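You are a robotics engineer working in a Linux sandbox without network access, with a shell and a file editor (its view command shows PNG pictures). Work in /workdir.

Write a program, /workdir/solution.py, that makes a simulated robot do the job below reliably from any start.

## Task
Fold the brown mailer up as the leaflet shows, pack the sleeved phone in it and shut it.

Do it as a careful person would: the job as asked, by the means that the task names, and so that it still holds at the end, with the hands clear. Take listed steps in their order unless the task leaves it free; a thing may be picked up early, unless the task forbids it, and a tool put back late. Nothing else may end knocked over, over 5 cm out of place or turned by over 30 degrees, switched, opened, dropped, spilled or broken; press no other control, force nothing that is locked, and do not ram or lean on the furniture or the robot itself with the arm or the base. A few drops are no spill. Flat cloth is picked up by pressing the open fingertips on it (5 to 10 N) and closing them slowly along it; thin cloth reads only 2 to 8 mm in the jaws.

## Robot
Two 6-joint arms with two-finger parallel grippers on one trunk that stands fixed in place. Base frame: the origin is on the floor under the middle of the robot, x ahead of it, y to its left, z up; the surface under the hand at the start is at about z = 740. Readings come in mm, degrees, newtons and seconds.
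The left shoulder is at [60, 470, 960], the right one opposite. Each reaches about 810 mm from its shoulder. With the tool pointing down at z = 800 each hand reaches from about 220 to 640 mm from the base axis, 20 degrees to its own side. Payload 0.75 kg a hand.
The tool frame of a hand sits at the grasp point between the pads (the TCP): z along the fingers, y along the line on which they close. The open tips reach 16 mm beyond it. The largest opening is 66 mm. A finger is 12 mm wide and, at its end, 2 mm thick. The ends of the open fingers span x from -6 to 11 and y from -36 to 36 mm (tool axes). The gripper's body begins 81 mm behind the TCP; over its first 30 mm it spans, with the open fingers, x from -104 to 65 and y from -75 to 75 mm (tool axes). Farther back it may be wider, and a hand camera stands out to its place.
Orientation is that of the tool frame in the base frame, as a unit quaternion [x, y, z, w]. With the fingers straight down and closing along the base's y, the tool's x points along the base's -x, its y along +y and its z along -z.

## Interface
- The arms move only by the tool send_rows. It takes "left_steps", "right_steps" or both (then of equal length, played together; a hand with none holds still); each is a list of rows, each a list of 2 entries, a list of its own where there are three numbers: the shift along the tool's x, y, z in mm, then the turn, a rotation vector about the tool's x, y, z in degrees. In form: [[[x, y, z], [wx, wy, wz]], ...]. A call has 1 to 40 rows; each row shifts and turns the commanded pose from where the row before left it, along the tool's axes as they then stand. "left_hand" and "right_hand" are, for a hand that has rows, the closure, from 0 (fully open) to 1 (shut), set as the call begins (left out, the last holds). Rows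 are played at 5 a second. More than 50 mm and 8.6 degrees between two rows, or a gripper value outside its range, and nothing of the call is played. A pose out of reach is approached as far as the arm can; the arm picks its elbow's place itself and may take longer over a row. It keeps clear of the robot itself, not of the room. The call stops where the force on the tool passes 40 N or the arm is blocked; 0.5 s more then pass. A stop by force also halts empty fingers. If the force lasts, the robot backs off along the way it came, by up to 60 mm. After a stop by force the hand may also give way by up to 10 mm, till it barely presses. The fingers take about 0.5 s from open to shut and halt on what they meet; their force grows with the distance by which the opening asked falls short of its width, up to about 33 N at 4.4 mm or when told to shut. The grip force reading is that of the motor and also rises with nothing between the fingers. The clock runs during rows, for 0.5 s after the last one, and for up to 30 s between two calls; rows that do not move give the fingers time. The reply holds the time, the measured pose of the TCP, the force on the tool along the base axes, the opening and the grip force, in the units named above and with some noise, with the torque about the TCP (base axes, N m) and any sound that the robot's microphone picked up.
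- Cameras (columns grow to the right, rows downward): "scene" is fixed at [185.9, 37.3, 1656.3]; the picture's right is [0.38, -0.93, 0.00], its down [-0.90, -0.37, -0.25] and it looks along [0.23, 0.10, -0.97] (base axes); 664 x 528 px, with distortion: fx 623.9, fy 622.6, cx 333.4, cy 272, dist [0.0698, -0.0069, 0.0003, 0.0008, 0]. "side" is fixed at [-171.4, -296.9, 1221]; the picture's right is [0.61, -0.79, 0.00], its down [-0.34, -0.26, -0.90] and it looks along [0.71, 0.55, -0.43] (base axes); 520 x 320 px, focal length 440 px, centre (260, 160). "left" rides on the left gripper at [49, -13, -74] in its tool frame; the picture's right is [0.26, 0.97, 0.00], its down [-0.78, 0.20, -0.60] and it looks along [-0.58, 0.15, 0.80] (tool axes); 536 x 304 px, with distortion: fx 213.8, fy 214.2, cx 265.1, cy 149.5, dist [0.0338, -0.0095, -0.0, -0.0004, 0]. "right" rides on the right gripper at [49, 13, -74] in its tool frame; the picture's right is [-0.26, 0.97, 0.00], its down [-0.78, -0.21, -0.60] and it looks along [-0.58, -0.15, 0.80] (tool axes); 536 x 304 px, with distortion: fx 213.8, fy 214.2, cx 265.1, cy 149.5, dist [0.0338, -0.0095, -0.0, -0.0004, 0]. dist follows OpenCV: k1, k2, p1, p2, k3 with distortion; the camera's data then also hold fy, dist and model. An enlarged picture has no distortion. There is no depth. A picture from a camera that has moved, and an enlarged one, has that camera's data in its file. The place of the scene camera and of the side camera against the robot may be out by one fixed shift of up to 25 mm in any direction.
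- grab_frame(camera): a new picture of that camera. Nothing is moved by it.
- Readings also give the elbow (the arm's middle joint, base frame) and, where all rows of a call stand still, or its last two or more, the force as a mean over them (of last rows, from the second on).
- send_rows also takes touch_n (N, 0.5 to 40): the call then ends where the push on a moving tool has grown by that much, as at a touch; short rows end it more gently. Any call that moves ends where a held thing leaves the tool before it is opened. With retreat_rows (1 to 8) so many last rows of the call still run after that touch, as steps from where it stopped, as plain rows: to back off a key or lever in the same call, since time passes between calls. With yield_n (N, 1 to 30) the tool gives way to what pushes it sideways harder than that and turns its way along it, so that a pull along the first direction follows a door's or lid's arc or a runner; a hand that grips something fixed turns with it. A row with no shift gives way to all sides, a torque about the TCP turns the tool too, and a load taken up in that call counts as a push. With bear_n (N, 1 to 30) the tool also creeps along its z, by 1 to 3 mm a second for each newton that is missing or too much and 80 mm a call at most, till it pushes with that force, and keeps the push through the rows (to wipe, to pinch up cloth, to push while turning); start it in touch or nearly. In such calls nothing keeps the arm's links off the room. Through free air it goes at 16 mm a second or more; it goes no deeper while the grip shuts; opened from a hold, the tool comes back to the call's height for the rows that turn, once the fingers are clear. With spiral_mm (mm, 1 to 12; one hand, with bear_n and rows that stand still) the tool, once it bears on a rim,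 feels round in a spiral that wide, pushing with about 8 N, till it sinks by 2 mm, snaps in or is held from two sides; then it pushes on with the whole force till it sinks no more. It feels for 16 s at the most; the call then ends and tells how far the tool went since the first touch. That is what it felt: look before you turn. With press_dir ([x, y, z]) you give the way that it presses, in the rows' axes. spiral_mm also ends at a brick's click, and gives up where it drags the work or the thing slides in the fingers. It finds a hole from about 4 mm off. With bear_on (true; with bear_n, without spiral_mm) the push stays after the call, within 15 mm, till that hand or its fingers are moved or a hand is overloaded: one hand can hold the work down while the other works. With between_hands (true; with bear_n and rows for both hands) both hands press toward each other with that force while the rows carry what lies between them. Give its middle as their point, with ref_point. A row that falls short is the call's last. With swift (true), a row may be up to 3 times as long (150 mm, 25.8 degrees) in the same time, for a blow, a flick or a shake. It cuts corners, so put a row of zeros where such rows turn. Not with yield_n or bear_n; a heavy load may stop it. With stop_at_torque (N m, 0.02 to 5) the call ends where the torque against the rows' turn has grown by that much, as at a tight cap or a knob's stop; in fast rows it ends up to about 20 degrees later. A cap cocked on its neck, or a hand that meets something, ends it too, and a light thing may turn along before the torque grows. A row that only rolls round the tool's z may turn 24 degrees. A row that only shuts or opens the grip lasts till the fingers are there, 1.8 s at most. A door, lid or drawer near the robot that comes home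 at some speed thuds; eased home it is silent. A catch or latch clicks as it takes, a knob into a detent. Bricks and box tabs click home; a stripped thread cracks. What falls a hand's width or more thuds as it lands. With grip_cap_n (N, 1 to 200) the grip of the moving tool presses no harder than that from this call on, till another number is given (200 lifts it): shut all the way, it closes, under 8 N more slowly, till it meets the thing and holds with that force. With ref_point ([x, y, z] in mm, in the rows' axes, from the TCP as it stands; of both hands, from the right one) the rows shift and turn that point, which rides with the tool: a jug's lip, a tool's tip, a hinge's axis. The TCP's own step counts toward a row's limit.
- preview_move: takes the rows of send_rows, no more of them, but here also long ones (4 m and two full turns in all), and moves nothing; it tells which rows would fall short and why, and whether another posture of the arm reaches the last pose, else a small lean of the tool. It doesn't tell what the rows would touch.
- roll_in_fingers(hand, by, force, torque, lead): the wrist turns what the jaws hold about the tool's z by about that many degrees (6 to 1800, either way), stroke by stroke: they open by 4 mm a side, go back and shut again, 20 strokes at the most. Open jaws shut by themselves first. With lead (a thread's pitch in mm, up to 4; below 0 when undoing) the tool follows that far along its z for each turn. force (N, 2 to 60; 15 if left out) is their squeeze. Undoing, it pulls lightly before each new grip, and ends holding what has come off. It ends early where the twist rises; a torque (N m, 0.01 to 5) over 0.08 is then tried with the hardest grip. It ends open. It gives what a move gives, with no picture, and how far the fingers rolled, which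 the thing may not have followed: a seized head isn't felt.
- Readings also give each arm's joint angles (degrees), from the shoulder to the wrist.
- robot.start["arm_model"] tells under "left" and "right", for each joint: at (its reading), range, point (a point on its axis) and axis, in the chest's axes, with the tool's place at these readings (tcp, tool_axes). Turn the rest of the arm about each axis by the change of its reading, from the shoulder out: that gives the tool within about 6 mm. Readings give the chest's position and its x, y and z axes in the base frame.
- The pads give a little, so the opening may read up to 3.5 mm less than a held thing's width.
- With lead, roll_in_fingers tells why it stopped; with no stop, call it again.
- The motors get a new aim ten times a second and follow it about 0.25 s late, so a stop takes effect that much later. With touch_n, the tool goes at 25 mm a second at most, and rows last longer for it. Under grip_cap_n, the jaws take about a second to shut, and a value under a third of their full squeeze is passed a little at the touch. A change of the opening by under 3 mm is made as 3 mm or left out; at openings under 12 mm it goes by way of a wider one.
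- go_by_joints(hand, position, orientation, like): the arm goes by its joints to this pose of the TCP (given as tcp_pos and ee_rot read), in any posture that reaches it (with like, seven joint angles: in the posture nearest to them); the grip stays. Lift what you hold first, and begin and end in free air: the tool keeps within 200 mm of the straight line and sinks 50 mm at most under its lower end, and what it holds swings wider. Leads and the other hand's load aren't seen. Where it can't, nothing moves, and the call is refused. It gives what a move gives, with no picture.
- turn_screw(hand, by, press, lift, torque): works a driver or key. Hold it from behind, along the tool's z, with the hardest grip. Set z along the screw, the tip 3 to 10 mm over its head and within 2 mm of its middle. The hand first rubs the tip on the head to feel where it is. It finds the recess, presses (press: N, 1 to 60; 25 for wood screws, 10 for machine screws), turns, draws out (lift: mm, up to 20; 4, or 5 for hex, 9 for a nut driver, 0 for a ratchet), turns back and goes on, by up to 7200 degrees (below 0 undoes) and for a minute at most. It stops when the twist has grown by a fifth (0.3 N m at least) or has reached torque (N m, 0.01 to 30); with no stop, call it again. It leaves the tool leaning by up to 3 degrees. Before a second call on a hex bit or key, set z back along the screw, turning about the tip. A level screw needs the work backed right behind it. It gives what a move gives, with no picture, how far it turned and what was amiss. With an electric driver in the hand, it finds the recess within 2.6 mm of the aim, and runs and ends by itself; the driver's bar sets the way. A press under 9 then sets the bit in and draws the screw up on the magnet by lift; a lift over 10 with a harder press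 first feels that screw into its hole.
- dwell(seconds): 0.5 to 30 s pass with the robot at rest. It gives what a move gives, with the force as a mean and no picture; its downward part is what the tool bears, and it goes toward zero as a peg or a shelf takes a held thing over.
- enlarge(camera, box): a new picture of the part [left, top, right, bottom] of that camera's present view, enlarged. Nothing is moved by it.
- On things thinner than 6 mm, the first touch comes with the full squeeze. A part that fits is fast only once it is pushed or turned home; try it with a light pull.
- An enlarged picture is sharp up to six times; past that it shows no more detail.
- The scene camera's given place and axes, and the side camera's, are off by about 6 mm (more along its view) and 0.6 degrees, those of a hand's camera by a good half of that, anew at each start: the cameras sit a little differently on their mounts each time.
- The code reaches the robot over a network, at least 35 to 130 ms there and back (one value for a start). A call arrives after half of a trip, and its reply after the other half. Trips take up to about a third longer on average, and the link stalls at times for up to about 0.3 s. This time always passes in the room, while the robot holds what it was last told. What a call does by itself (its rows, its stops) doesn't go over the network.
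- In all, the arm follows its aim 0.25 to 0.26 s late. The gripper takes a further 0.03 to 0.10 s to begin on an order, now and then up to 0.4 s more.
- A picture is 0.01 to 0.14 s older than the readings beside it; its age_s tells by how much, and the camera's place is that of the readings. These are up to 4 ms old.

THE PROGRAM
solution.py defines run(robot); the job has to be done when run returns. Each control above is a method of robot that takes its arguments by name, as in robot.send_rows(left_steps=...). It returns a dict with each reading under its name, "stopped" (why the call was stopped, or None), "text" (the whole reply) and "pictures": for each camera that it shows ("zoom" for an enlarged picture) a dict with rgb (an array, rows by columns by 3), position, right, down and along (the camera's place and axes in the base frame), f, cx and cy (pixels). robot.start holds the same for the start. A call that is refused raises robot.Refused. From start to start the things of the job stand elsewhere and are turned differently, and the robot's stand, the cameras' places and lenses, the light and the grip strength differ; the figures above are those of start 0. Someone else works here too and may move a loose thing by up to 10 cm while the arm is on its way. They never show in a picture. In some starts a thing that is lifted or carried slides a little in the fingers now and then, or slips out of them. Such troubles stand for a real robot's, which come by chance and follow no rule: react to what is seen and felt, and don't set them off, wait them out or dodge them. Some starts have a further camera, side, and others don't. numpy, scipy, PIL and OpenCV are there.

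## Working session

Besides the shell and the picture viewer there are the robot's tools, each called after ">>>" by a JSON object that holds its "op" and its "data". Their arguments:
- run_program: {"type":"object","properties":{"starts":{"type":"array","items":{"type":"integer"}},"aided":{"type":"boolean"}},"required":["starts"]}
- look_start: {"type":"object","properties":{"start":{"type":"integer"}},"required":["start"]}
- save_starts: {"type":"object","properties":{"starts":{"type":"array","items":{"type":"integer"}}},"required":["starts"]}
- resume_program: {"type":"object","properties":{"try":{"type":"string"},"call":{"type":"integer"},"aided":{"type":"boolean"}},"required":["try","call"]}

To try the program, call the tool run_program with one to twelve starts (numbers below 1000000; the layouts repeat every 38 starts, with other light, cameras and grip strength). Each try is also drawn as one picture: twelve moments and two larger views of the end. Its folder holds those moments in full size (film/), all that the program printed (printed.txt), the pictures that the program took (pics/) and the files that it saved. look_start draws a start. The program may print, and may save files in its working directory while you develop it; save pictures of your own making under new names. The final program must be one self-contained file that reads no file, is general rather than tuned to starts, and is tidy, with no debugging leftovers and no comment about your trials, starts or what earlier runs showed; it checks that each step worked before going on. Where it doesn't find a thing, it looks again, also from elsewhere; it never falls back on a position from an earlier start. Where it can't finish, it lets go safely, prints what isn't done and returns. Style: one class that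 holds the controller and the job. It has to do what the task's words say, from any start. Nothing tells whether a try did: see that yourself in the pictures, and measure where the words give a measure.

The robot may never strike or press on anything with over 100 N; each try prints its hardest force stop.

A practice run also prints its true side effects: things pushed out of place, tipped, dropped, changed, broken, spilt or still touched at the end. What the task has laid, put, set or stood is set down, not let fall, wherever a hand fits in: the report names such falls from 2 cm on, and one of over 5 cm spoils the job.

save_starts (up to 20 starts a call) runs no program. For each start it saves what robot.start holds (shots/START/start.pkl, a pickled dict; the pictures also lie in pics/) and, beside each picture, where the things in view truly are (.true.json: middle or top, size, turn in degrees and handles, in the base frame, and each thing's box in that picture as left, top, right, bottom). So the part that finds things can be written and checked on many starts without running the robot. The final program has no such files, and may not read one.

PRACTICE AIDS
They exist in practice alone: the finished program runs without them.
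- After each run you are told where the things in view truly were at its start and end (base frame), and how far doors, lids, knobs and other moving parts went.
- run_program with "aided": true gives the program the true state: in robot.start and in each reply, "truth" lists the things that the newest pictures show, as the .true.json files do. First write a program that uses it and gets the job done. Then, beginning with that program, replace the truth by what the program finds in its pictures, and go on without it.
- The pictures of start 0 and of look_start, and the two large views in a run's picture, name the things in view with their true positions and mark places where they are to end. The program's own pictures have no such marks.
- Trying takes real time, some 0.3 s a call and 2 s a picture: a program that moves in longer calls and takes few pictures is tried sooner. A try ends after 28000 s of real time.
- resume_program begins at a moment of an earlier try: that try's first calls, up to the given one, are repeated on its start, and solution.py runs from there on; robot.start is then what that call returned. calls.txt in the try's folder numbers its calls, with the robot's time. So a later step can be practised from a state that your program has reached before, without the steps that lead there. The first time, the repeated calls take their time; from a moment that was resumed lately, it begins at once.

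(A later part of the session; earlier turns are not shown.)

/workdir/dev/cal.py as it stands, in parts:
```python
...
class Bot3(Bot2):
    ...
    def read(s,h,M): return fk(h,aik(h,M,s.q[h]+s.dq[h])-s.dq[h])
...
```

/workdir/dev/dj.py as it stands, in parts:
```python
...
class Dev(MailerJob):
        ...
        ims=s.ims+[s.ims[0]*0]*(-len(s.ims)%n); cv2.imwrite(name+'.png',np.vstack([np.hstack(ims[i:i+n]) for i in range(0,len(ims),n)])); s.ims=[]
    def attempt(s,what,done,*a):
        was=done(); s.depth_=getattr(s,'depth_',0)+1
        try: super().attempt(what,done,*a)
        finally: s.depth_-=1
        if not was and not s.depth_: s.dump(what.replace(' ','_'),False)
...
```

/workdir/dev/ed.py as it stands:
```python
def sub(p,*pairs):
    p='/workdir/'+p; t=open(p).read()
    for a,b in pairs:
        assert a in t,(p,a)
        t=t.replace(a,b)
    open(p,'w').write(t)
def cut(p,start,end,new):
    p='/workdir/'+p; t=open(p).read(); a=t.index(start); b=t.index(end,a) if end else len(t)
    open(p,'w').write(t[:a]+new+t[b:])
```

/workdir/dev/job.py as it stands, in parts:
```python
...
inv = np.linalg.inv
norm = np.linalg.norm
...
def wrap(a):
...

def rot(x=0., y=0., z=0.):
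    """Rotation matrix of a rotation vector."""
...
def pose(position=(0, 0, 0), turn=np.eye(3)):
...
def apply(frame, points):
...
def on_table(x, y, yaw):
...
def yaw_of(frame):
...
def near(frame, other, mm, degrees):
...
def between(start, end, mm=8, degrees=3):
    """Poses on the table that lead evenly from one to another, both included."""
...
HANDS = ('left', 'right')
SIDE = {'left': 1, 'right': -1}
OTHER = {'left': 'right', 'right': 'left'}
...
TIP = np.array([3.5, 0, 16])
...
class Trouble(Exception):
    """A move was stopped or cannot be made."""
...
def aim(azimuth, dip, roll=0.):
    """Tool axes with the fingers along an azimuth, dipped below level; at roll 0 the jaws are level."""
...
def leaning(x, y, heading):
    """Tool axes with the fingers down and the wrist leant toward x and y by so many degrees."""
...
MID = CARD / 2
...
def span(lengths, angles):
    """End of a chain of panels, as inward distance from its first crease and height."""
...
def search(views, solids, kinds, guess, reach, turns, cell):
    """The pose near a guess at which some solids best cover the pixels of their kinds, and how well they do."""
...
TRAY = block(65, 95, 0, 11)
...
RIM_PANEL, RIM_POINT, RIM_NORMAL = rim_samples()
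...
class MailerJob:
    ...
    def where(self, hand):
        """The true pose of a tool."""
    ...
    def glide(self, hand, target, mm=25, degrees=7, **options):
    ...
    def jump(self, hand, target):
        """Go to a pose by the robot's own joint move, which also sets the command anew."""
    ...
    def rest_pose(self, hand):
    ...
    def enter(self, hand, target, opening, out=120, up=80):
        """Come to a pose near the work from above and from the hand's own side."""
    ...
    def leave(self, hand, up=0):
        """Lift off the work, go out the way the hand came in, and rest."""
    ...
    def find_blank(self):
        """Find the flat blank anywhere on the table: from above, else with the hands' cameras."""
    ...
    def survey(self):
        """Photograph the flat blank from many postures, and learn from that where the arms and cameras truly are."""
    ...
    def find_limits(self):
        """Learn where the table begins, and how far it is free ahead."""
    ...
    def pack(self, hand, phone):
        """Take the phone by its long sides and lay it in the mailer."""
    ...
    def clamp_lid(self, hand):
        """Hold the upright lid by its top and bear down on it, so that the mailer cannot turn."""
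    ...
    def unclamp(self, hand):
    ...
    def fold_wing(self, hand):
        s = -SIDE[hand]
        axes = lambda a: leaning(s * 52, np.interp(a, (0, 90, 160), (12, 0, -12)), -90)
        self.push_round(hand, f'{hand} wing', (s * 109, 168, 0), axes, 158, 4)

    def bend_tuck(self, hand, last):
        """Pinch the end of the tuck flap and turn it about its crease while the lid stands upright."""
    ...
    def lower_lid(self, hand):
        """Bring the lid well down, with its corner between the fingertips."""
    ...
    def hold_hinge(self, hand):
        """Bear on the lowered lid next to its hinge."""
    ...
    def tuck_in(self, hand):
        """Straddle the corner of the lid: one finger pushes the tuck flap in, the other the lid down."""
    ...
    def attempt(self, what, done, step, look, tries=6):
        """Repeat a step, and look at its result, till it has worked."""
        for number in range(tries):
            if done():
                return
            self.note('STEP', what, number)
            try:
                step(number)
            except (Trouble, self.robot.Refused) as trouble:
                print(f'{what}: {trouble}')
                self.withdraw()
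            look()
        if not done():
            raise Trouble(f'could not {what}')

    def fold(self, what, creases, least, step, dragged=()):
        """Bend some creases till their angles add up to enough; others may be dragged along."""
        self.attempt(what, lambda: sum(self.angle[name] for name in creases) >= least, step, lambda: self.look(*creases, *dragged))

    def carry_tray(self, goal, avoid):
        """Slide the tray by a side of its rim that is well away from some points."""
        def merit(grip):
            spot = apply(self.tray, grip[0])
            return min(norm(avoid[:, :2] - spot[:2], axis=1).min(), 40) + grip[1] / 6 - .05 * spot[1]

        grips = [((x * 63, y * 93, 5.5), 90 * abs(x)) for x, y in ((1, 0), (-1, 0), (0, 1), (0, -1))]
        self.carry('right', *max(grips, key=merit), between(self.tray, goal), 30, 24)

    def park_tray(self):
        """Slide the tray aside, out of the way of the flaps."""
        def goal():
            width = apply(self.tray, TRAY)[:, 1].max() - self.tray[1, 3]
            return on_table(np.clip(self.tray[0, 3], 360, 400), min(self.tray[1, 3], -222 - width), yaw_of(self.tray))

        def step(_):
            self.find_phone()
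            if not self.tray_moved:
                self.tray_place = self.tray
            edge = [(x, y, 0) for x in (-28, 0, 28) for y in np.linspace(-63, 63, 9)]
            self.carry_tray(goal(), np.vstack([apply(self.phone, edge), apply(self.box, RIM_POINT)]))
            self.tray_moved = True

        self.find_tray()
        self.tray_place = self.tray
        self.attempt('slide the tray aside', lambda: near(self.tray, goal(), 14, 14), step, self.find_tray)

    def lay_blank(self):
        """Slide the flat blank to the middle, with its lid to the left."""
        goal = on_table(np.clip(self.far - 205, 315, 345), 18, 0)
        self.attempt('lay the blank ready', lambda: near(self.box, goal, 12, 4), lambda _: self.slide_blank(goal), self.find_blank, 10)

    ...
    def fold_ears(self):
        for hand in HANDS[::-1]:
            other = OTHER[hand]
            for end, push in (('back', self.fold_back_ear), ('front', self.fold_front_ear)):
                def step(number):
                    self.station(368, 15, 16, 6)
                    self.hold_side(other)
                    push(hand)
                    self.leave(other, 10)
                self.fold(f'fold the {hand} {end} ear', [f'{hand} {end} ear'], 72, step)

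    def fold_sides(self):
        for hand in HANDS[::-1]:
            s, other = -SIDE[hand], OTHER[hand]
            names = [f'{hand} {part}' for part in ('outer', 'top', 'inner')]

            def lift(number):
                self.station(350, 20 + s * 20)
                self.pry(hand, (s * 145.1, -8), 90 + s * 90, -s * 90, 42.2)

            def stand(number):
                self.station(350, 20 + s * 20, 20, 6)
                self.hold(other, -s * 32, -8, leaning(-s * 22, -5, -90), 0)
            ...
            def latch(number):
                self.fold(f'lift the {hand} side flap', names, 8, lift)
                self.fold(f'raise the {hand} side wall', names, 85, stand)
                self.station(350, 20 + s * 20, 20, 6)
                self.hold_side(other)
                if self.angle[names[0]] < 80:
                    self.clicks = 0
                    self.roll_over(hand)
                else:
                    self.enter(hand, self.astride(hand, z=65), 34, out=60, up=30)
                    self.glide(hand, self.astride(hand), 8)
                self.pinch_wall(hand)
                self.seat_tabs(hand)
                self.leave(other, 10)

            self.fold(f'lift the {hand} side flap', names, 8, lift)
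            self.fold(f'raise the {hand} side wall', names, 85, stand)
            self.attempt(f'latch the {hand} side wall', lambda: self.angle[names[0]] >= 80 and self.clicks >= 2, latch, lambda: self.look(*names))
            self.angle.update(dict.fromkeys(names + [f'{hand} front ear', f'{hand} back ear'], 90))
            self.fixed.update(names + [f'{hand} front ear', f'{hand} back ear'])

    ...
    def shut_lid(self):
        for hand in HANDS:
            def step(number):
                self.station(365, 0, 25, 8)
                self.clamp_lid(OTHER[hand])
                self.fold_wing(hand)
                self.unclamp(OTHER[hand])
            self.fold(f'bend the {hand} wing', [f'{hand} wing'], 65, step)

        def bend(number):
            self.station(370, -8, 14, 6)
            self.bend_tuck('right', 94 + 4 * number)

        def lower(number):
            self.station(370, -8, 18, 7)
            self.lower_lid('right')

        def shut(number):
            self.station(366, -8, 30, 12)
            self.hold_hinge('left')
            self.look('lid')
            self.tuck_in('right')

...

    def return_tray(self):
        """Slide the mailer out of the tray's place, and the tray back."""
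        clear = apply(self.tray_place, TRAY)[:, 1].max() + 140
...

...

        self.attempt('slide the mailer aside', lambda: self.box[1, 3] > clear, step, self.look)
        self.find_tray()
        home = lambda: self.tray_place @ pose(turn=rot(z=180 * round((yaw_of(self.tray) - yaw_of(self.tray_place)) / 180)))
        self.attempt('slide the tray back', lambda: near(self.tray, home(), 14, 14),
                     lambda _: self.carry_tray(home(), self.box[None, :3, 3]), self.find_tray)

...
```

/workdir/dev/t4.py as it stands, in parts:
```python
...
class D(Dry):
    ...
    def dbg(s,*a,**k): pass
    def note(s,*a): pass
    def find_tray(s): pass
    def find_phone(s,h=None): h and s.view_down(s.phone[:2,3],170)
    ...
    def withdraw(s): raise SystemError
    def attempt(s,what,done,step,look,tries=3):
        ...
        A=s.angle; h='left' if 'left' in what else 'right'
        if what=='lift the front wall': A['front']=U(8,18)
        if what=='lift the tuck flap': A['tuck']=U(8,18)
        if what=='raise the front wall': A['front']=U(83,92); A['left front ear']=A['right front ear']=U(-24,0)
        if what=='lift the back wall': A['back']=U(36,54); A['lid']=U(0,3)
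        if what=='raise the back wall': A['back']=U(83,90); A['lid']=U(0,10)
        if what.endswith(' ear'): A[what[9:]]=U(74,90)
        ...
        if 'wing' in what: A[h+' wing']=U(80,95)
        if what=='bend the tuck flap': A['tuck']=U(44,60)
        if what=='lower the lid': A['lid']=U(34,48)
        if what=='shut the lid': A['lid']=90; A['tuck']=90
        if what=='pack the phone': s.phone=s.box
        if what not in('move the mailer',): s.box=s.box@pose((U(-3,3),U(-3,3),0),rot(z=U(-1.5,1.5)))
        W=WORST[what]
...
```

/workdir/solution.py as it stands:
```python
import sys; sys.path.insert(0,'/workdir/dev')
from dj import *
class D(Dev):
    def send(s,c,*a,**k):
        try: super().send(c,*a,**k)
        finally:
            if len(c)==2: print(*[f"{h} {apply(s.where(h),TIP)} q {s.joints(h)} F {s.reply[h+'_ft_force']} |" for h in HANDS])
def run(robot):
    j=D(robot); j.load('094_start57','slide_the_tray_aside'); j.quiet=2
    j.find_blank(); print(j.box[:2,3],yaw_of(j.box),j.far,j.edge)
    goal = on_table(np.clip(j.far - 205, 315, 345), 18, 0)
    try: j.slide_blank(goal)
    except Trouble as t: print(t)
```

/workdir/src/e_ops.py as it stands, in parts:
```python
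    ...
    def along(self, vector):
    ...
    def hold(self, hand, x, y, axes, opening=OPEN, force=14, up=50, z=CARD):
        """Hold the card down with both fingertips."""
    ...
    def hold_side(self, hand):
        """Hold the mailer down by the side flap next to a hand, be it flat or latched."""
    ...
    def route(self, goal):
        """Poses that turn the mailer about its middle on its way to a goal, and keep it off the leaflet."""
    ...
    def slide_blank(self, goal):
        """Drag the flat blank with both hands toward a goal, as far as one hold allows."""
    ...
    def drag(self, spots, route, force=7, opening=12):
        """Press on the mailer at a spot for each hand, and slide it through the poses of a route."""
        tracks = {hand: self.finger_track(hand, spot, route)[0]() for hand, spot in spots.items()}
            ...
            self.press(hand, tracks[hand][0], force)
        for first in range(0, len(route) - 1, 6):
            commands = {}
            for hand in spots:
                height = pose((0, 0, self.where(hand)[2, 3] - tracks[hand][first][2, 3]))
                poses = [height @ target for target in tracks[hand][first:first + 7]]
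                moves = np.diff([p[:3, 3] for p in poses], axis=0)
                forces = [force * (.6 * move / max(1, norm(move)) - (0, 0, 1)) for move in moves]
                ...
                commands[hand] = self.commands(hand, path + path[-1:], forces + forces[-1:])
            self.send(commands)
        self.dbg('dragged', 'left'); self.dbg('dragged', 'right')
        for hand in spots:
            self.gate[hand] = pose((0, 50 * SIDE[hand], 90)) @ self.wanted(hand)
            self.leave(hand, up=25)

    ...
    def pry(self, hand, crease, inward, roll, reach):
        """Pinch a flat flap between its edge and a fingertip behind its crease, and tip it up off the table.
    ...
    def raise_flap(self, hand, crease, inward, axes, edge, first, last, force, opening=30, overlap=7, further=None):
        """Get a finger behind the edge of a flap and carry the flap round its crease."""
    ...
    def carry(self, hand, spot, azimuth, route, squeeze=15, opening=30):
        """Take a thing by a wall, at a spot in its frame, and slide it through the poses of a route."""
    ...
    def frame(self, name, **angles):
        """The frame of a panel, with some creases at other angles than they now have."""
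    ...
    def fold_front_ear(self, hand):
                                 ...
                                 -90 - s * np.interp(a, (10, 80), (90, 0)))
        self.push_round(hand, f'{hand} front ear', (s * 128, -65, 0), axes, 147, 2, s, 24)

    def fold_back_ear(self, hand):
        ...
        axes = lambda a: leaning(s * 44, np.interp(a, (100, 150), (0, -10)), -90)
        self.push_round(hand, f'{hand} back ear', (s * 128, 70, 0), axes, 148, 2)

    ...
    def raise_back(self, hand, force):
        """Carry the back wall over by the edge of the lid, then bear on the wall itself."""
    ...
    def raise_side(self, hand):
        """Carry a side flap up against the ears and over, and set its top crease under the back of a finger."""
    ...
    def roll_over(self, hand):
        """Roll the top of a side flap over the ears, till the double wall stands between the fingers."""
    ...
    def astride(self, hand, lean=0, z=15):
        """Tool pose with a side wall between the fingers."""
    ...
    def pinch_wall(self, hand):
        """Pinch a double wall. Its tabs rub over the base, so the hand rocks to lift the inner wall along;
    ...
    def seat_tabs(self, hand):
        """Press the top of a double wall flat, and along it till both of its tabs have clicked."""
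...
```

>>> {"op": "resume_program", "data": {"try": "094_start57", "call": 75, "aided": true}}

```text
start 57: the program ran to its end; ended at 153 s after 16 calls; force stops 1, the hardest at 40 N; side effects: rb tray was pushed out of place; picture: runs/095_start57/film.png
truly, at the start (base frame, mm): brown mailer middle [296.0, 211.0, 741.0], turned -69.0 degrees; sleeved phone middle [333.0, -118.0, 756.0], turned -58.0 degrees; brown mailer inside top [300.0, 213.0, 743.0], turned -69.0 degrees; brown mailer left lid wing middle [406.0, 357.0, 741.0], turned to 0.0 degrees (shut 90.0, open 0.0); brown mailer left back ear middle [327.0, 344.0, 741.0], turned to 0.0 degrees (shut 90.0, open 0.0); brown mailer right front ear middle [266.0, 79.0, 741.0], turned to -0.0 degrees (shut 90.0, open 0.0); brown mailer right inner wall middle [355.0, 55.0, 741.0], turned to 0.0 degrees (shut 90.0, open 0.0); brown mailer right wall top middle [347.0, 79.0, 741.0], turned to 0.0 degrees (shut 90.0, open 0.0); brown mailer back wall middle [368.0, 238.0, 741.0], turned to -0.0 degrees (shut 90.0, open 0.0); brown mailer right outer wall middle [337.0, 103.0, 741.0], turned to 0.0 degrees (shut 90.0, open 0.0); brown mailer lid middle [438.0, 265.0, 741.0], turned to -0.0 degrees (shut 90.0, open 0.0); brown mailer left outer wall middle [256.0, 320.0, 741.0], turned to 0.0 degrees (shut 90.0, open 0.0); brown mailer left wall top middle [246.0, 344.0, 741.0], turned to 0.0 degrees (shut 90.0, open 0.0); blue parts tray middle [333.0, -118.0, 745.0], turned -58.0 degrees; brown mailer left inner wall middle [237.0, 368.0, 741.0], turned to 0.0 degrees (shut 90.0, open 0.0); brown mailer tuck flap middle [505.0, 290.0, 741.0], turned to -0.0 degrees (shut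 90.0, open 0.0)
truly, at the end (base frame, mm): brown mailer middle [245.0, 128.0, 742.0], turned -48.0 degrees; sleeved phone middle [371.0, -330.0, 756.0], turned -57.0 degrees; brown mailer inside top [248.0, 131.0, 743.0], turned -48.0 degrees; brown mailer tuck flap middle [409.0, 279.0, 742.0], turned to 0.2 degrees (shut 90.0, open 0.0); brown mailer lid middle [356.0, 231.0, 742.0], turned to 0.0 degrees (shut 90.0, open 0.0); brown mailer right inner wall middle [358.0, 5.0, 742.0], turned to -0.2 degrees (shut 90.0, open 0.0); brown mailer left lid wing middle [292.0, 304.0, 742.0], turned to 0.1 degrees (shut 90.0, open 0.0); brown mailer right lid wing middle [424.0, 160.0, 742.0], turned to 0.3 degrees (shut 90.0, open 0.0); brown mailer right wall top middle [340.0, 24.0, 742.0], turned to -0.1 degrees (shut 90.0, open 0.0); brown mailer back wall middle [301.0, 180.0, 742.0], turned to -0.0 degrees (shut 90.0, open 0.0); brown mailer right back ear middle [376.0, 96.0, 742.0], turned to 0.1 degrees (shut 90.0, open 0.0); brown mailer right outer wall middle [323.0, 43.0, 742.0], turned to 0.2 degrees (shut 90.0, open 0.0); brown mailer left back ear middle [224.0, 263.0, 742.0], turned to 0.1 degrees (shut 90.0, open 0.0); brown mailer right front ear middle [265.0, -6.0, 742.0], turned to 0.0 degrees (shut 90.0, open 0.0); brown mailer left outer wall middle [166.0, 214.0, 742.0], turned to 0.0 degrees (shut 90.0, open 0.0); brown mailer left wall top middle [149.0, 233.0, 742.0], turned to 0.0 degrees (shut 90.0, open 0.0)
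truly, parts that move: brown mailer left lid wing turns from 90 (shut) to 0 (open) degrees: 0 at the start, 0 to 0.1 on the way, 0.1 at the end; brown mailer left back ear turns from 90 (shut) to 0 (open) degrees: 0 at the start, 0 to 0.1 on the way, 0.1 at the end; brown mailer right front ear turns from 90 (shut) to 0 (open) degrees: -0 at the start, -0 to -0 on the way, 0 at the end; brown mailer right inner wall turns from 90 (shut) to 0 (open) degrees: 0 at the start, -0.3 to 0 on the way, -0.2 at the end; brown mailer right wall top turns from 90 (shut) to 0 (open) degrees: 0 at the start, -0.2 to 0 on the way, -0.1 at the end; brown mailer back wall turns from 90 (shut) to 0 (open) degrees: -0 at the start, -0.1 to -0 on the way, -0 at the end; brown mailer right outer wall turns from 90 (shut) to 0 (open) degrees: 0 at the start, 0 to 0.3 on the way, 0.2 at the end; brown mailer lid turns from 90 (shut) to 0 (open) degrees: -0 at the start, -0 to 0.1 on the way, 0 at the end
[287.7 210.3] -69.15568191945067 520 184
left [442.  281.2 744.9] q [ 26.2  31.1 108.1   0.   33.5   8.8] F [8.4, -0.6, 3.4] | right [371.4   7.  742.7] q [56.4 44.  87.1  0.9 23.4 73. ] F [-10.4, -7.6, 14.2] |
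left [405.1 270.1 745. ] q [ 29.7  27.7 115.    0.7  29.8  29. ] F [7.0, 0.3, 2.3] | right [406.1  -6.2 740.2] q [52.9 45.9 83.2  0.9 25.9 51.5] F [-17.2, -7.2, 14.2] |
STOP stopped in row 6 (right hand): the force on the tool passed its limit 
left [377.1 258.6 747. ] q [ 33.2  25.2 119.6   0.5  27.6  43.5] F [-4.0, 3.5, 0.9] | right [433.1  -9.  740.5] q [50.8 48.2 78.4  0.2 28.4 38.1] F [2.4, 3.0, 6.3] |
stopped in row 6 (right hand): the force on the tool passed its limit at 40 N (the readings are from after the stop); the commanded pose is now the measured one
```

```bash
cd /workdir; for d in runs/08[4-9]* runs/09[0-4]*; do [ -f $d/trace.txt ] && echo $d $(head -1 $d/trace.txt) $(grep -c still $d/out.txt) $(grep still $d/out.txt | tr '\n' ' '); done; du -sh runs; df -h /workdir | tail -1
```

```text
runs/085_start44 811 STEP bend the left wing 0 0
runs/086_start47 57 STEP slide the tray aside 0 0
runs/086_start48 56 STEP slide the tray aside 0 0
runs/086_start49 54 STEP slide the tray aside 0 0
runs/086_start50 56 STEP slide the tray aside 0 0
runs/092_start51 55 STEP slide the tray aside 0 0
runs/092_start52 56 STEP slide the tray aside 0 0
runs/092_start53 54 STEP slide the tray aside 0 0
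runs/092_start54 57 STEP slide the tray aside 0 0
runs/094_start55 58 STEP slide the tray aside 0 0
runs/094_start56 54 STEP slide the tray aside 0 0
runs/094_start57 56 STEP slide the tray aside 0 0
runs/094_start58 57 STEP slide the tray aside 0 0
runs/094_start59 57 STEP slide the tray aside 0 0
runs/094_start60 54 STEP slide the tray aside 0 0
3.1G	runs
/dev/vda        252G  4.6G   77G   6% /
```

```bash
cd /workdir
cat > src/g_job.py <<'E'

    # ------------------------------------------------------------ the job

    def attempt(self, what, done, step, look, tries=6):
        """Repeat a step, and look at its result, till it has worked."""
        for number in range(tries):
            if done():
                return
            if number:
                print(f'{what}: once more')
            try:
                step()
            except (Trouble, self.robot.Refused) as trouble:
                print(f'{what}: {trouble}')
                self.withdraw()
            look()
        if not done():
            raise Trouble(f'could not {what}')

    def fold(self, what, creases, least, step, dragged=()):
        """Bend some creases till their angles add up to enough; others may be dragged along."""
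        self.attempt(what, lambda: sum(self.angle[name] for name in creases) >= least, step,
                     lambda: self.look(*creases, *dragged))

    def station(self, x, y, mm=14, degrees=5):
        """Bring the mailer to a place where its lid points away from the robot."""
        def step():
            hand = 'right' if wrap(yaw_of(self.box) + 90) > 30 or y < self.box[1, 3] - 20 else 'left'
            if self.angle['lid'] > 25:
                self.drag({hand: (-SIDE[hand] * 91, -20, 48) for hand in HANDS}, self.route(goal), 9, 0)
            else:
                spot = apply(inv(self.box) @ self.frame('front'), (-SIDE[hand] * 30, -78, MID))
                self.carry(hand, spot, 0, self.route(goal))
            self.box = goal

        goal = on_table(min(x, self.far - (192 if self.angle['back'] < 60 else 130)), y, -90)
        self.attempt('move the mailer', lambda: near(self.box, goal, mm, degrees), step, self.look)

    def carry_tray(self, goal, avoid):
        """Slide the tray by a side of its rim that is well away from some points."""
        def merit(grip):
            spot = apply(self.tray, grip[0])
            return min(norm(avoid[:, :2] - spot[:2], axis=1).min(), 40) + grip[1] / 6 - .05 * spot[1]

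        grips = [((x * 63, y * 93, 5.5), 90 * abs(x)) for x, y in ((1, 0), (-1, 0), (0, 1), (0, -1))]
        self.carry('right', *max(grips, key=merit), between(self.tray, goal), 30, 24)

    def park_tray(self):
        """Slide the tray aside, out of the way of the flaps."""
        def goal():
            width = apply(self.tray, TRAY)[:, 1].max() - self.tray[1, 3]
            return on_table(np.clip(self.tray[0, 3], 360, 400), min(self.tray[1, 3], -222 - width), yaw_of(self.tray))

        def step():
            self.find_phone()
            if not self.tray_moved:
                self.tray_place = self.tray
            edge = [(x, y, 0) for x in (-28, 0, 28) for y in np.linspace(-63, 63, 9)]
            self.carry_tray(goal(), np.vstack([apply(self.phone, edge), apply(self.box, RIM_POINT)]))
            self.tray_moved = True

        self.find_tray()
        self.tray_place = self.tray
        self.attempt('slide the tray aside', lambda: near(self.tray, goal(), 14, 14), step, self.find_tray)

    def prepare(self):
        """Learn the room and the arms, clear the middle of the table and lay the blank there, its lid to the left."""
        for hand in sorted(HANDS, key=lambda hand: -SIDE[hand] * self.where(hand)[1, 3]):
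            self.jump(hand, self.rest_pose(hand))
        self.survey()
        self.find_limits()
        self.park_tray()
        self.find_blank()
        goal = on_table(np.clip(self.far - 205, 315, 345), 18, 0)
        self.attempt('lay the blank ready', lambda: near(self.box, goal, 12, 4), lambda: self.slide_blank(goal),
                     self.find_blank, 10)
        self.survey()

    def raise_walls(self):
        """Stand the front and back walls up. The tuck flap is tipped up too, as a handle for the back wall."""
        def front():
            self.hold('left', 0, 0, aim(-90, 45))
            self.raise_flap('right', (-25, -54), 90, aim(90, 48, 90), lambda a: span((45,), (a,)),
                            self.angle['front'], 145, 6.2)
            self.leave('left', 20)

        def back_half():
            self.hold('right', 0, 8, aim(90, 55))
            self.raise_flap('left', (0, 54), -90, aim(-90, 48, -90), self.lid_edge,
                            self.angle['back'], 90, 1.6, overlap=20)
            self.leave('right', 20)

        def back():
            self.station(318, 70, 12, 4)
            self.hold('right', 118, -6, aim(180, 43), 18)
            self.raise_back('left', min(26, next(forces)))
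            self.leave('right', 10)

        forces = itertools.count(17, 3)
        self.fold('lift the front wall', ['front'], 8, lambda: self.pry('right', (-45, -54), 90, 90, 45))
        self.fold('lift the tuck flap', ['tuck'], 8, lambda: self.pry('left', (0, 203.5), -90, -90, 39))
        self.fold('raise the front wall', ['front'], 78, front, ['left front ear', 'right front ear'])
        self.fold('lift the back wall', ['back'], 30, back_half)
        self.fold('raise the back wall', ['back'], 83, back, ['left back ear', 'right back ear'])

    def fold_ears(self):
        def step():
            self.station(368, 15, 16, 6)
            self.hold_side(OTHER[hand])
            push(hand)
            self.leave(OTHER[hand], 10)

        for hand in HANDS[::-1]:
            for end, push in (('back', self.fold_back_ear), ('front', self.fold_front_ear)):
                self.fold(f'fold the {hand} {end} ear', [f'{hand} {end} ear'], 72, step)

    def fold_side(self, hand):
        """Stand a side flap up, roll it over the ears and latch its tabs in the base."""
        s, other = -SIDE[hand], OTHER[hand]
        names = [f'{hand} {part}' for part in ('outer', 'top', 'inner')]

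        def lift():
            self.station(350, 20 + s * 20)
            self.pry(hand, (s * 145.1, -8), 90 + s * 90, -s * 90, 42.2)

        def stand():
            self.station(350, 20 + s * 20, 20, 6)
            self.hold(other, -s * 32, -8, leaning(-s * 22, -5, -90), 0)
            self.raise_side(hand)
            self.leave(other, 10)

        def stand_up():
            self.fold(f'lift the {hand} side flap', names, 8, lift)
            self.fold(f'raise the {hand} side wall', names, 85, stand)

        def latch():
            stand_up()
            self.station(350, 20 + s * 20, 20, 6)
            self.hold_side(other)
            if self.angle[names[0]] < 80:
                self.clicks = 0
                self.roll_over(hand)
            else:
                self.enter(hand, self.astride(hand, z=65), 34, out=60, up=30)
                self.glide(hand, self.astride(hand), 8)
            self.pinch_wall(hand)
            self.seat_tabs(hand)
            self.leave(other, 10)

        stand_up()
        self.attempt(f'latch the {hand} side wall', lambda: self.angle[names[0]] >= 80 and self.clicks >= 2, latch,
                     lambda: self.look(*names))
        latched = names + [f'{hand} front ear', f'{hand} back ear']
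        self.angle.update(dict.fromkeys(latched, 90))
        self.fixed.update(latched)

    def fold_sides(self):
        for hand in HANDS[::-1]:
            self.fold_side(hand)

    def pack_phone(self):
        def inside():
            return (abs(apply(inv(self.box), self.phone[:3, 3])[:2]) < (30, 28)).all()

        def step():
            self.station(365, -5)
            self.find_phone(170)
            self.pack('right', self.phone @ pose((0, 0, 16)))

        def look():
            self.look()
            self.find_phone()

        self.find_phone()
        self.attempt('pack the phone', inside, step, look)

    def shut_lid(self):
        """Bend the wings and the tuck flap of the lid, and shut it with all three inside."""
        def wing():
            self.station(365, 0, 25, 8)
            self.clamp_lid(OTHER[hand])
            self.fold_wing(hand)
            self.unclamp(OTHER[hand])

        def bend():
            self.station(370, -8, 14, 6)
            self.bend_tuck('right', next(angles))

        def lower():
            self.station(370, -8, 18, 7)
            self.lower_lid('right')

        def shut():
            self.station(366, -8, 30, 12)
            self.hold_hinge('left')
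            self.look('lid')
            self.tuck_in('right')

        angles = itertools.count(94, 4)
        for hand in HANDS:
            self.fold(f'bend the {hand} wing', [f'{hand} wing'], 65, wing)
        self.look('tuck', 'lid')
        self.fold('bend the tuck flap', ['tuck'], 44, bend, ['lid'])
        self.fold('lower the lid', ['lid'], 28, lower)
        self.fold('shut the lid', ['lid'], 86, shut, ['tuck'])

    def return_tray(self):
        """Slide the mailer out of the tray's place, and the tray back."""
        def make_room():
            goal = on_table(self.box[0, 3], clear + 15, yaw_of(self.box))
            self.drag({'left': (0, 0, 47)}, between(self.box, goal), 10)
            self.box = goal

        def home():
            half_turns = round((yaw_of(self.tray) - yaw_of(self.tray_place)) / 180)
            return self.tray_place @ pose(turn=rot(z=180 * half_turns))

        clear = apply(self.tray_place, TRAY)[:, 1].max() + 140
        self.attempt('slide the mailer aside', lambda: self.box[1, 3] > clear, make_room, self.look)
        self.find_tray()
        self.attempt('slide the tray back', lambda: near(self.tray, home(), 14, 14),
                     lambda: self.carry_tray(home(), self.box[None, :3, 3]), self.find_tray)

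    def run(self):
        stages = {'make room for the work': self.prepare,
                  'raise the front and back walls': self.raise_walls,
                  'fold the ears in': self.fold_ears,
                  'latch the side walls': self.fold_sides,
                  'pack the phone': self.pack_phone,
                  'shut the lid': self.shut_lid,
                  'put the tray back': self.return_tray}
        try:
            for what, stage in list(stages.items()):
                stage()
                del stages[what]
            print('The phone is packed and the mailer is shut.')
        except (Trouble, self.robot.Refused) as trouble:
            self.withdraw()
            print(f'Gave up: {trouble}. Not done: {", ".join(stages)}.')
E
cat > dev/e1.py <<'E'
from ed import *
sub('src/e_ops.py',
("""        self.dbg('dragged', 'left'); self.dbg('dragged', 'right')
""","""        self.dbg('dragged', 'left')
        self.dbg('dragged', 'right')
"""),
("""        for first in range(0, len(route) - 1, 6):
            commands = {}
            for hand in spots:
                height = pose((0, 0, self.where(hand)[2, 3] - tracks[hand][first][2, 3]))
                poses = [height @ target for target in tracks[hand][first:first + 7]]
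""","""        for first in range(0, len(route) - 1, 6):
            commands, heights = {}, {hand: apply(self.where(hand), TIP)[2] for hand in spots}
            for hand in spots:
                lift = pose((0, 0, heights[hand] - apply(tracks[hand][first], TIP)[2]))
                poses = [lift @ target for target in tracks[hand][first:first + 7]]
"""),
("""            self.send(commands)
        self.dbg""","""            self.send(commands)
            if any(apply(self.where(hand), TIP)[2] < heights[hand] - 2 for hand in spots):
                break
        self.dbg"""),
('''        """Press on the mailer at a spot for each hand, and slide it through the poses of a route."""''',
'''        """Press on the mailer at a spot for each hand, and slide it through the poses of a route,
        or till a fingertip drops off it."""'''))
sub('dev/dj.py',
("""    def attempt(s,what,done,*a):
        was=done(); s.depth_=getattr(s,'depth_',0)+1
        try: super().attempt(what,done,*a)
""","""    def attempt(s,what,done,step,*a):
        was=done(); s.depth_=getattr(s,'depth_',0)+1; n=itertools.count()
        def noted(): s.note('STEP',what,next(n)); step()
        try: super().attempt(what,done,noted,*a)
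"""))
E
cd dev; python3 e1.py
cat > build.py <<'E'
"""assemble src -> /workdir/solution.py (and a copy in dev/final.py)"""
import glob,re
t=''.join(open(f).read() for f in sorted(glob.glob('/workdir/src/[a-z]_*.py')))
t=re.sub(r'(?m)^ *self\.(dbg|note|dump)\(.*\n','',t)
t=re.sub(r'(?m)^ *self\.(share|still) = .*\n','',t)
assert not re.search(r'dbg|\.note|dump',t)
compile(t,'solution.py','exec')
for p in ('/workdir/solution.py','/workdir/dev/final.py'): open(p,'w').write(t)
print(len(t.split('\n')),'lines; long:',sum(len(l)>120 for l in t.split('\n')))
E
python3 build.py; python3 -m pyflakes ../solution.py 2>&1 | head; cat t4.py; python3 t4.py 5 | tail -20
```

```text
1639 lines; long: 30
python3.13: No module named pyflakes
"""dry run of the whole job after prepare, with random outcomes"""
from dry import *
import sys,collections
class D(Dry):
    every=4
    def __init__(s,rng,far):
        s.rng=rng; U=rng.uniform
        super().__init__(on_table(np.clip(far-205,315,345)+U(-9,9),18+U(-9,9),U(-4,4))); s.far=far
        s.tray_place=on_table(U(300,450),U(-250,0),U(0,180)); s.tray=s.phone=on_table(U(360,400),U(-350,-300),yaw_of(s.tray_place))
    def dbg(s,*a,**k): pass
    def note(s,*a): pass
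    def find_tray(s): pass
    def find_phone(s,h=None): h and s.view_down(s.phone[:2,3],170)
    def view(s,n): pass
    def withdraw(s): raise SystemError
    def attempt(s,what,done,step,look,tries=3):
        if done(): return
        s.what=what; U=s.rng.uniform
        try: step(0)
        except Trouble as t:
            import traceback; FAIL[what+': '+str(t)+' @'+'/'.join(f.name for f in traceback.extract_tb(t.__traceback__)[1:4])].append((round(s.far),*s.box[:2,3].round(),round(yaw_of(s.box))))
            for h in HANDS: s.gate[h]=None; s.jump(h,s.rest_pose(h)); s.opening[h]=66
        A=s.angle; h='left' if 'left' in what else 'right'
        if what=='lift the front wall': A['front']=U(8,18)
        if what=='lift the tuck flap': A['tuck']=U(8,18)
        if what=='raise the front wall': A['front']=U(83,92); A['left front ear']=A['right front ear']=U(-24,0)
        if what=='lift the back wall': A['back']=U(36,54); A['lid']=U(0,3)
        if what=='raise the back wall': A['back']=U(83,90); A['lid']=U(0,10)
        if what.endswith(' ear'): A[what[9:]]=U(74,90)
        if 'side flap' in what: A[h+' inner']=U(9,20)
        if what.endswith('side wall') and 'raise' in what: A[h+' outer']=U(36,46); A[h+' top']=U(45,55); A[h+' inner']=U(14,24)
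        if 'latch' in what: A[h+' outer']=A[h+' top']=A[h+' inner']=90; A['front']=U(84,90); A['back']=U(82,90)
        if 'wing' in what: A[h+' wing']=U(80,95)
        if what=='bend the tuck flap': A['tuck']=U(44,60)
        if what=='lower the lid': A['lid']=U(34,48)
        if what=='shut the lid': A['lid']=90; A['tuck']=90
        if what=='pack the phone': s.phone=s.box
        if what not in('move the mailer',): s.box=s.box@pose((U(-3,3),U(-3,3),0),rot(z=U(-1.5,1.5)))
        W=WORST[what]
        for k,v in s.worst.items():
            if k not in W or v[0]<W[k][0]: W[k]=v
        s.worst={}; TIME[what]=s.rows/5; s.rows=0
    def carry(s,h,spot,az,route,*a):
        super().carry(h,spot,az,route,*a); U=s.rng.uniform
        if a: s.tray=route[-1]
        else: s.box=route[-1]@pose((U(-8,8),U(-8,8),0),rot(z=U(-4,4)))
    def drag(s,spots,route,*a): super().drag(spots,route,*a); s.box=route[-1]
FAIL=collections.defaultdict(list); WORST=collections.defaultdict(dict); TIME={}
if len(sys.argv)>2: D.commands=MailerJob.commands
for i in range(int(sys.argv[1])):
    rng=np.random.default_rng(i); j=D(rng,[512,724,560,620][i%4])
    for st in (j.raise_walls,j.fold_ears,j.fold_sides,j.pack_phone,j.shut_lid,j.return_tray): st()
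for w,W in WORST.items(): print(f'{w:32}',' | '.join(f'{k} {v:.0f} {n}' for k,(v,n) in W.items() if k not in('fing',)),f't {TIME[w]:.0f}')
for k,v in FAIL.items(): print(len(v),k,np.array(v[:4]).astype(int).tolist())Traceback (most recent call last):
  File "/workdir/dev/t4.py", line 52, in <module>
    for st in (j.raise_walls,j.fold_ears,j.fold_sides,j.pack_phone,j.shut_lid,j.return_tray): st()
                                                                                              ~~^^
  File "/workdir/dev/job.py", line 1538, in raise_walls
    self.fold('lift the front wall', ['front'], 8, lambda: self.pry('right', (-45, -54), 90, 90, 45))
    ~~~~~~~~~^^^^^^^^^^^^^^^^^^^^^^^^^^^^^^^^^^^^^^^^^^^^^^^^^^^^^^^^^^^^^^^^^^^^^^^^^^^^^^^^^^^^^^^^
  File "/workdir/dev/job.py", line 1460, in fold
    self.attempt(what, lambda: sum(self.angle[name] for name in creases) >= least, step,
    ~~~~~~~~~~~~^^^^^^^^^^^^^^^^^^^^^^^^^^^^^^^^^^^^^^^^^^^^^^^^^^^^^^^^^^^^^^^^^^^^^^^^
                 lambda: self.look(*creases, *dragged))
                 ^^^^^^^^^^^^^^^^^^^^^^^^^^^^^^^^^^^^^^
  File "/workdir/dev/t4.py", line 19, in attempt
    try: step(0)
         ~~~~^^^
TypeError: MailerJob.raise_walls.<locals>.<lambda>() takes 0 positional arguments but 1 was given
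```

```bash
cd /workdir/dev; sed -i 's/try: step(0)/try: step()/' t4.py; python3 t4.py 4 | tail -5; python3 build.py
```

```text
lower the lid                    body 11 r:tuck | tab 158 r: | slab 107 r: | -x -514 r: | lee 24 r:j3 | hands 99 r: t 28
shut the lid                     body 5 l:lid | tab 71 l: | slab 35 r: | -x -510 l: | lee 18 l:j5 | hands 14 r: t 42
slide the mailer aside           body 30 l: | tab 128 l: | slab 122 l: | -x -474 l: | lee 22 l:j2 | hands 99 l: t 17
slide the tray back              body 30 r: | tab 95 r: | slab 88 r: | -x -523 r: | lee 8 r:j6 | hands 99 r: t 14
2 pack the phone: the fingers missed the phone @step/pack [[724, 365, -5, -90], [620, 365, -5, -90]]
1639 lines; long: 30
```

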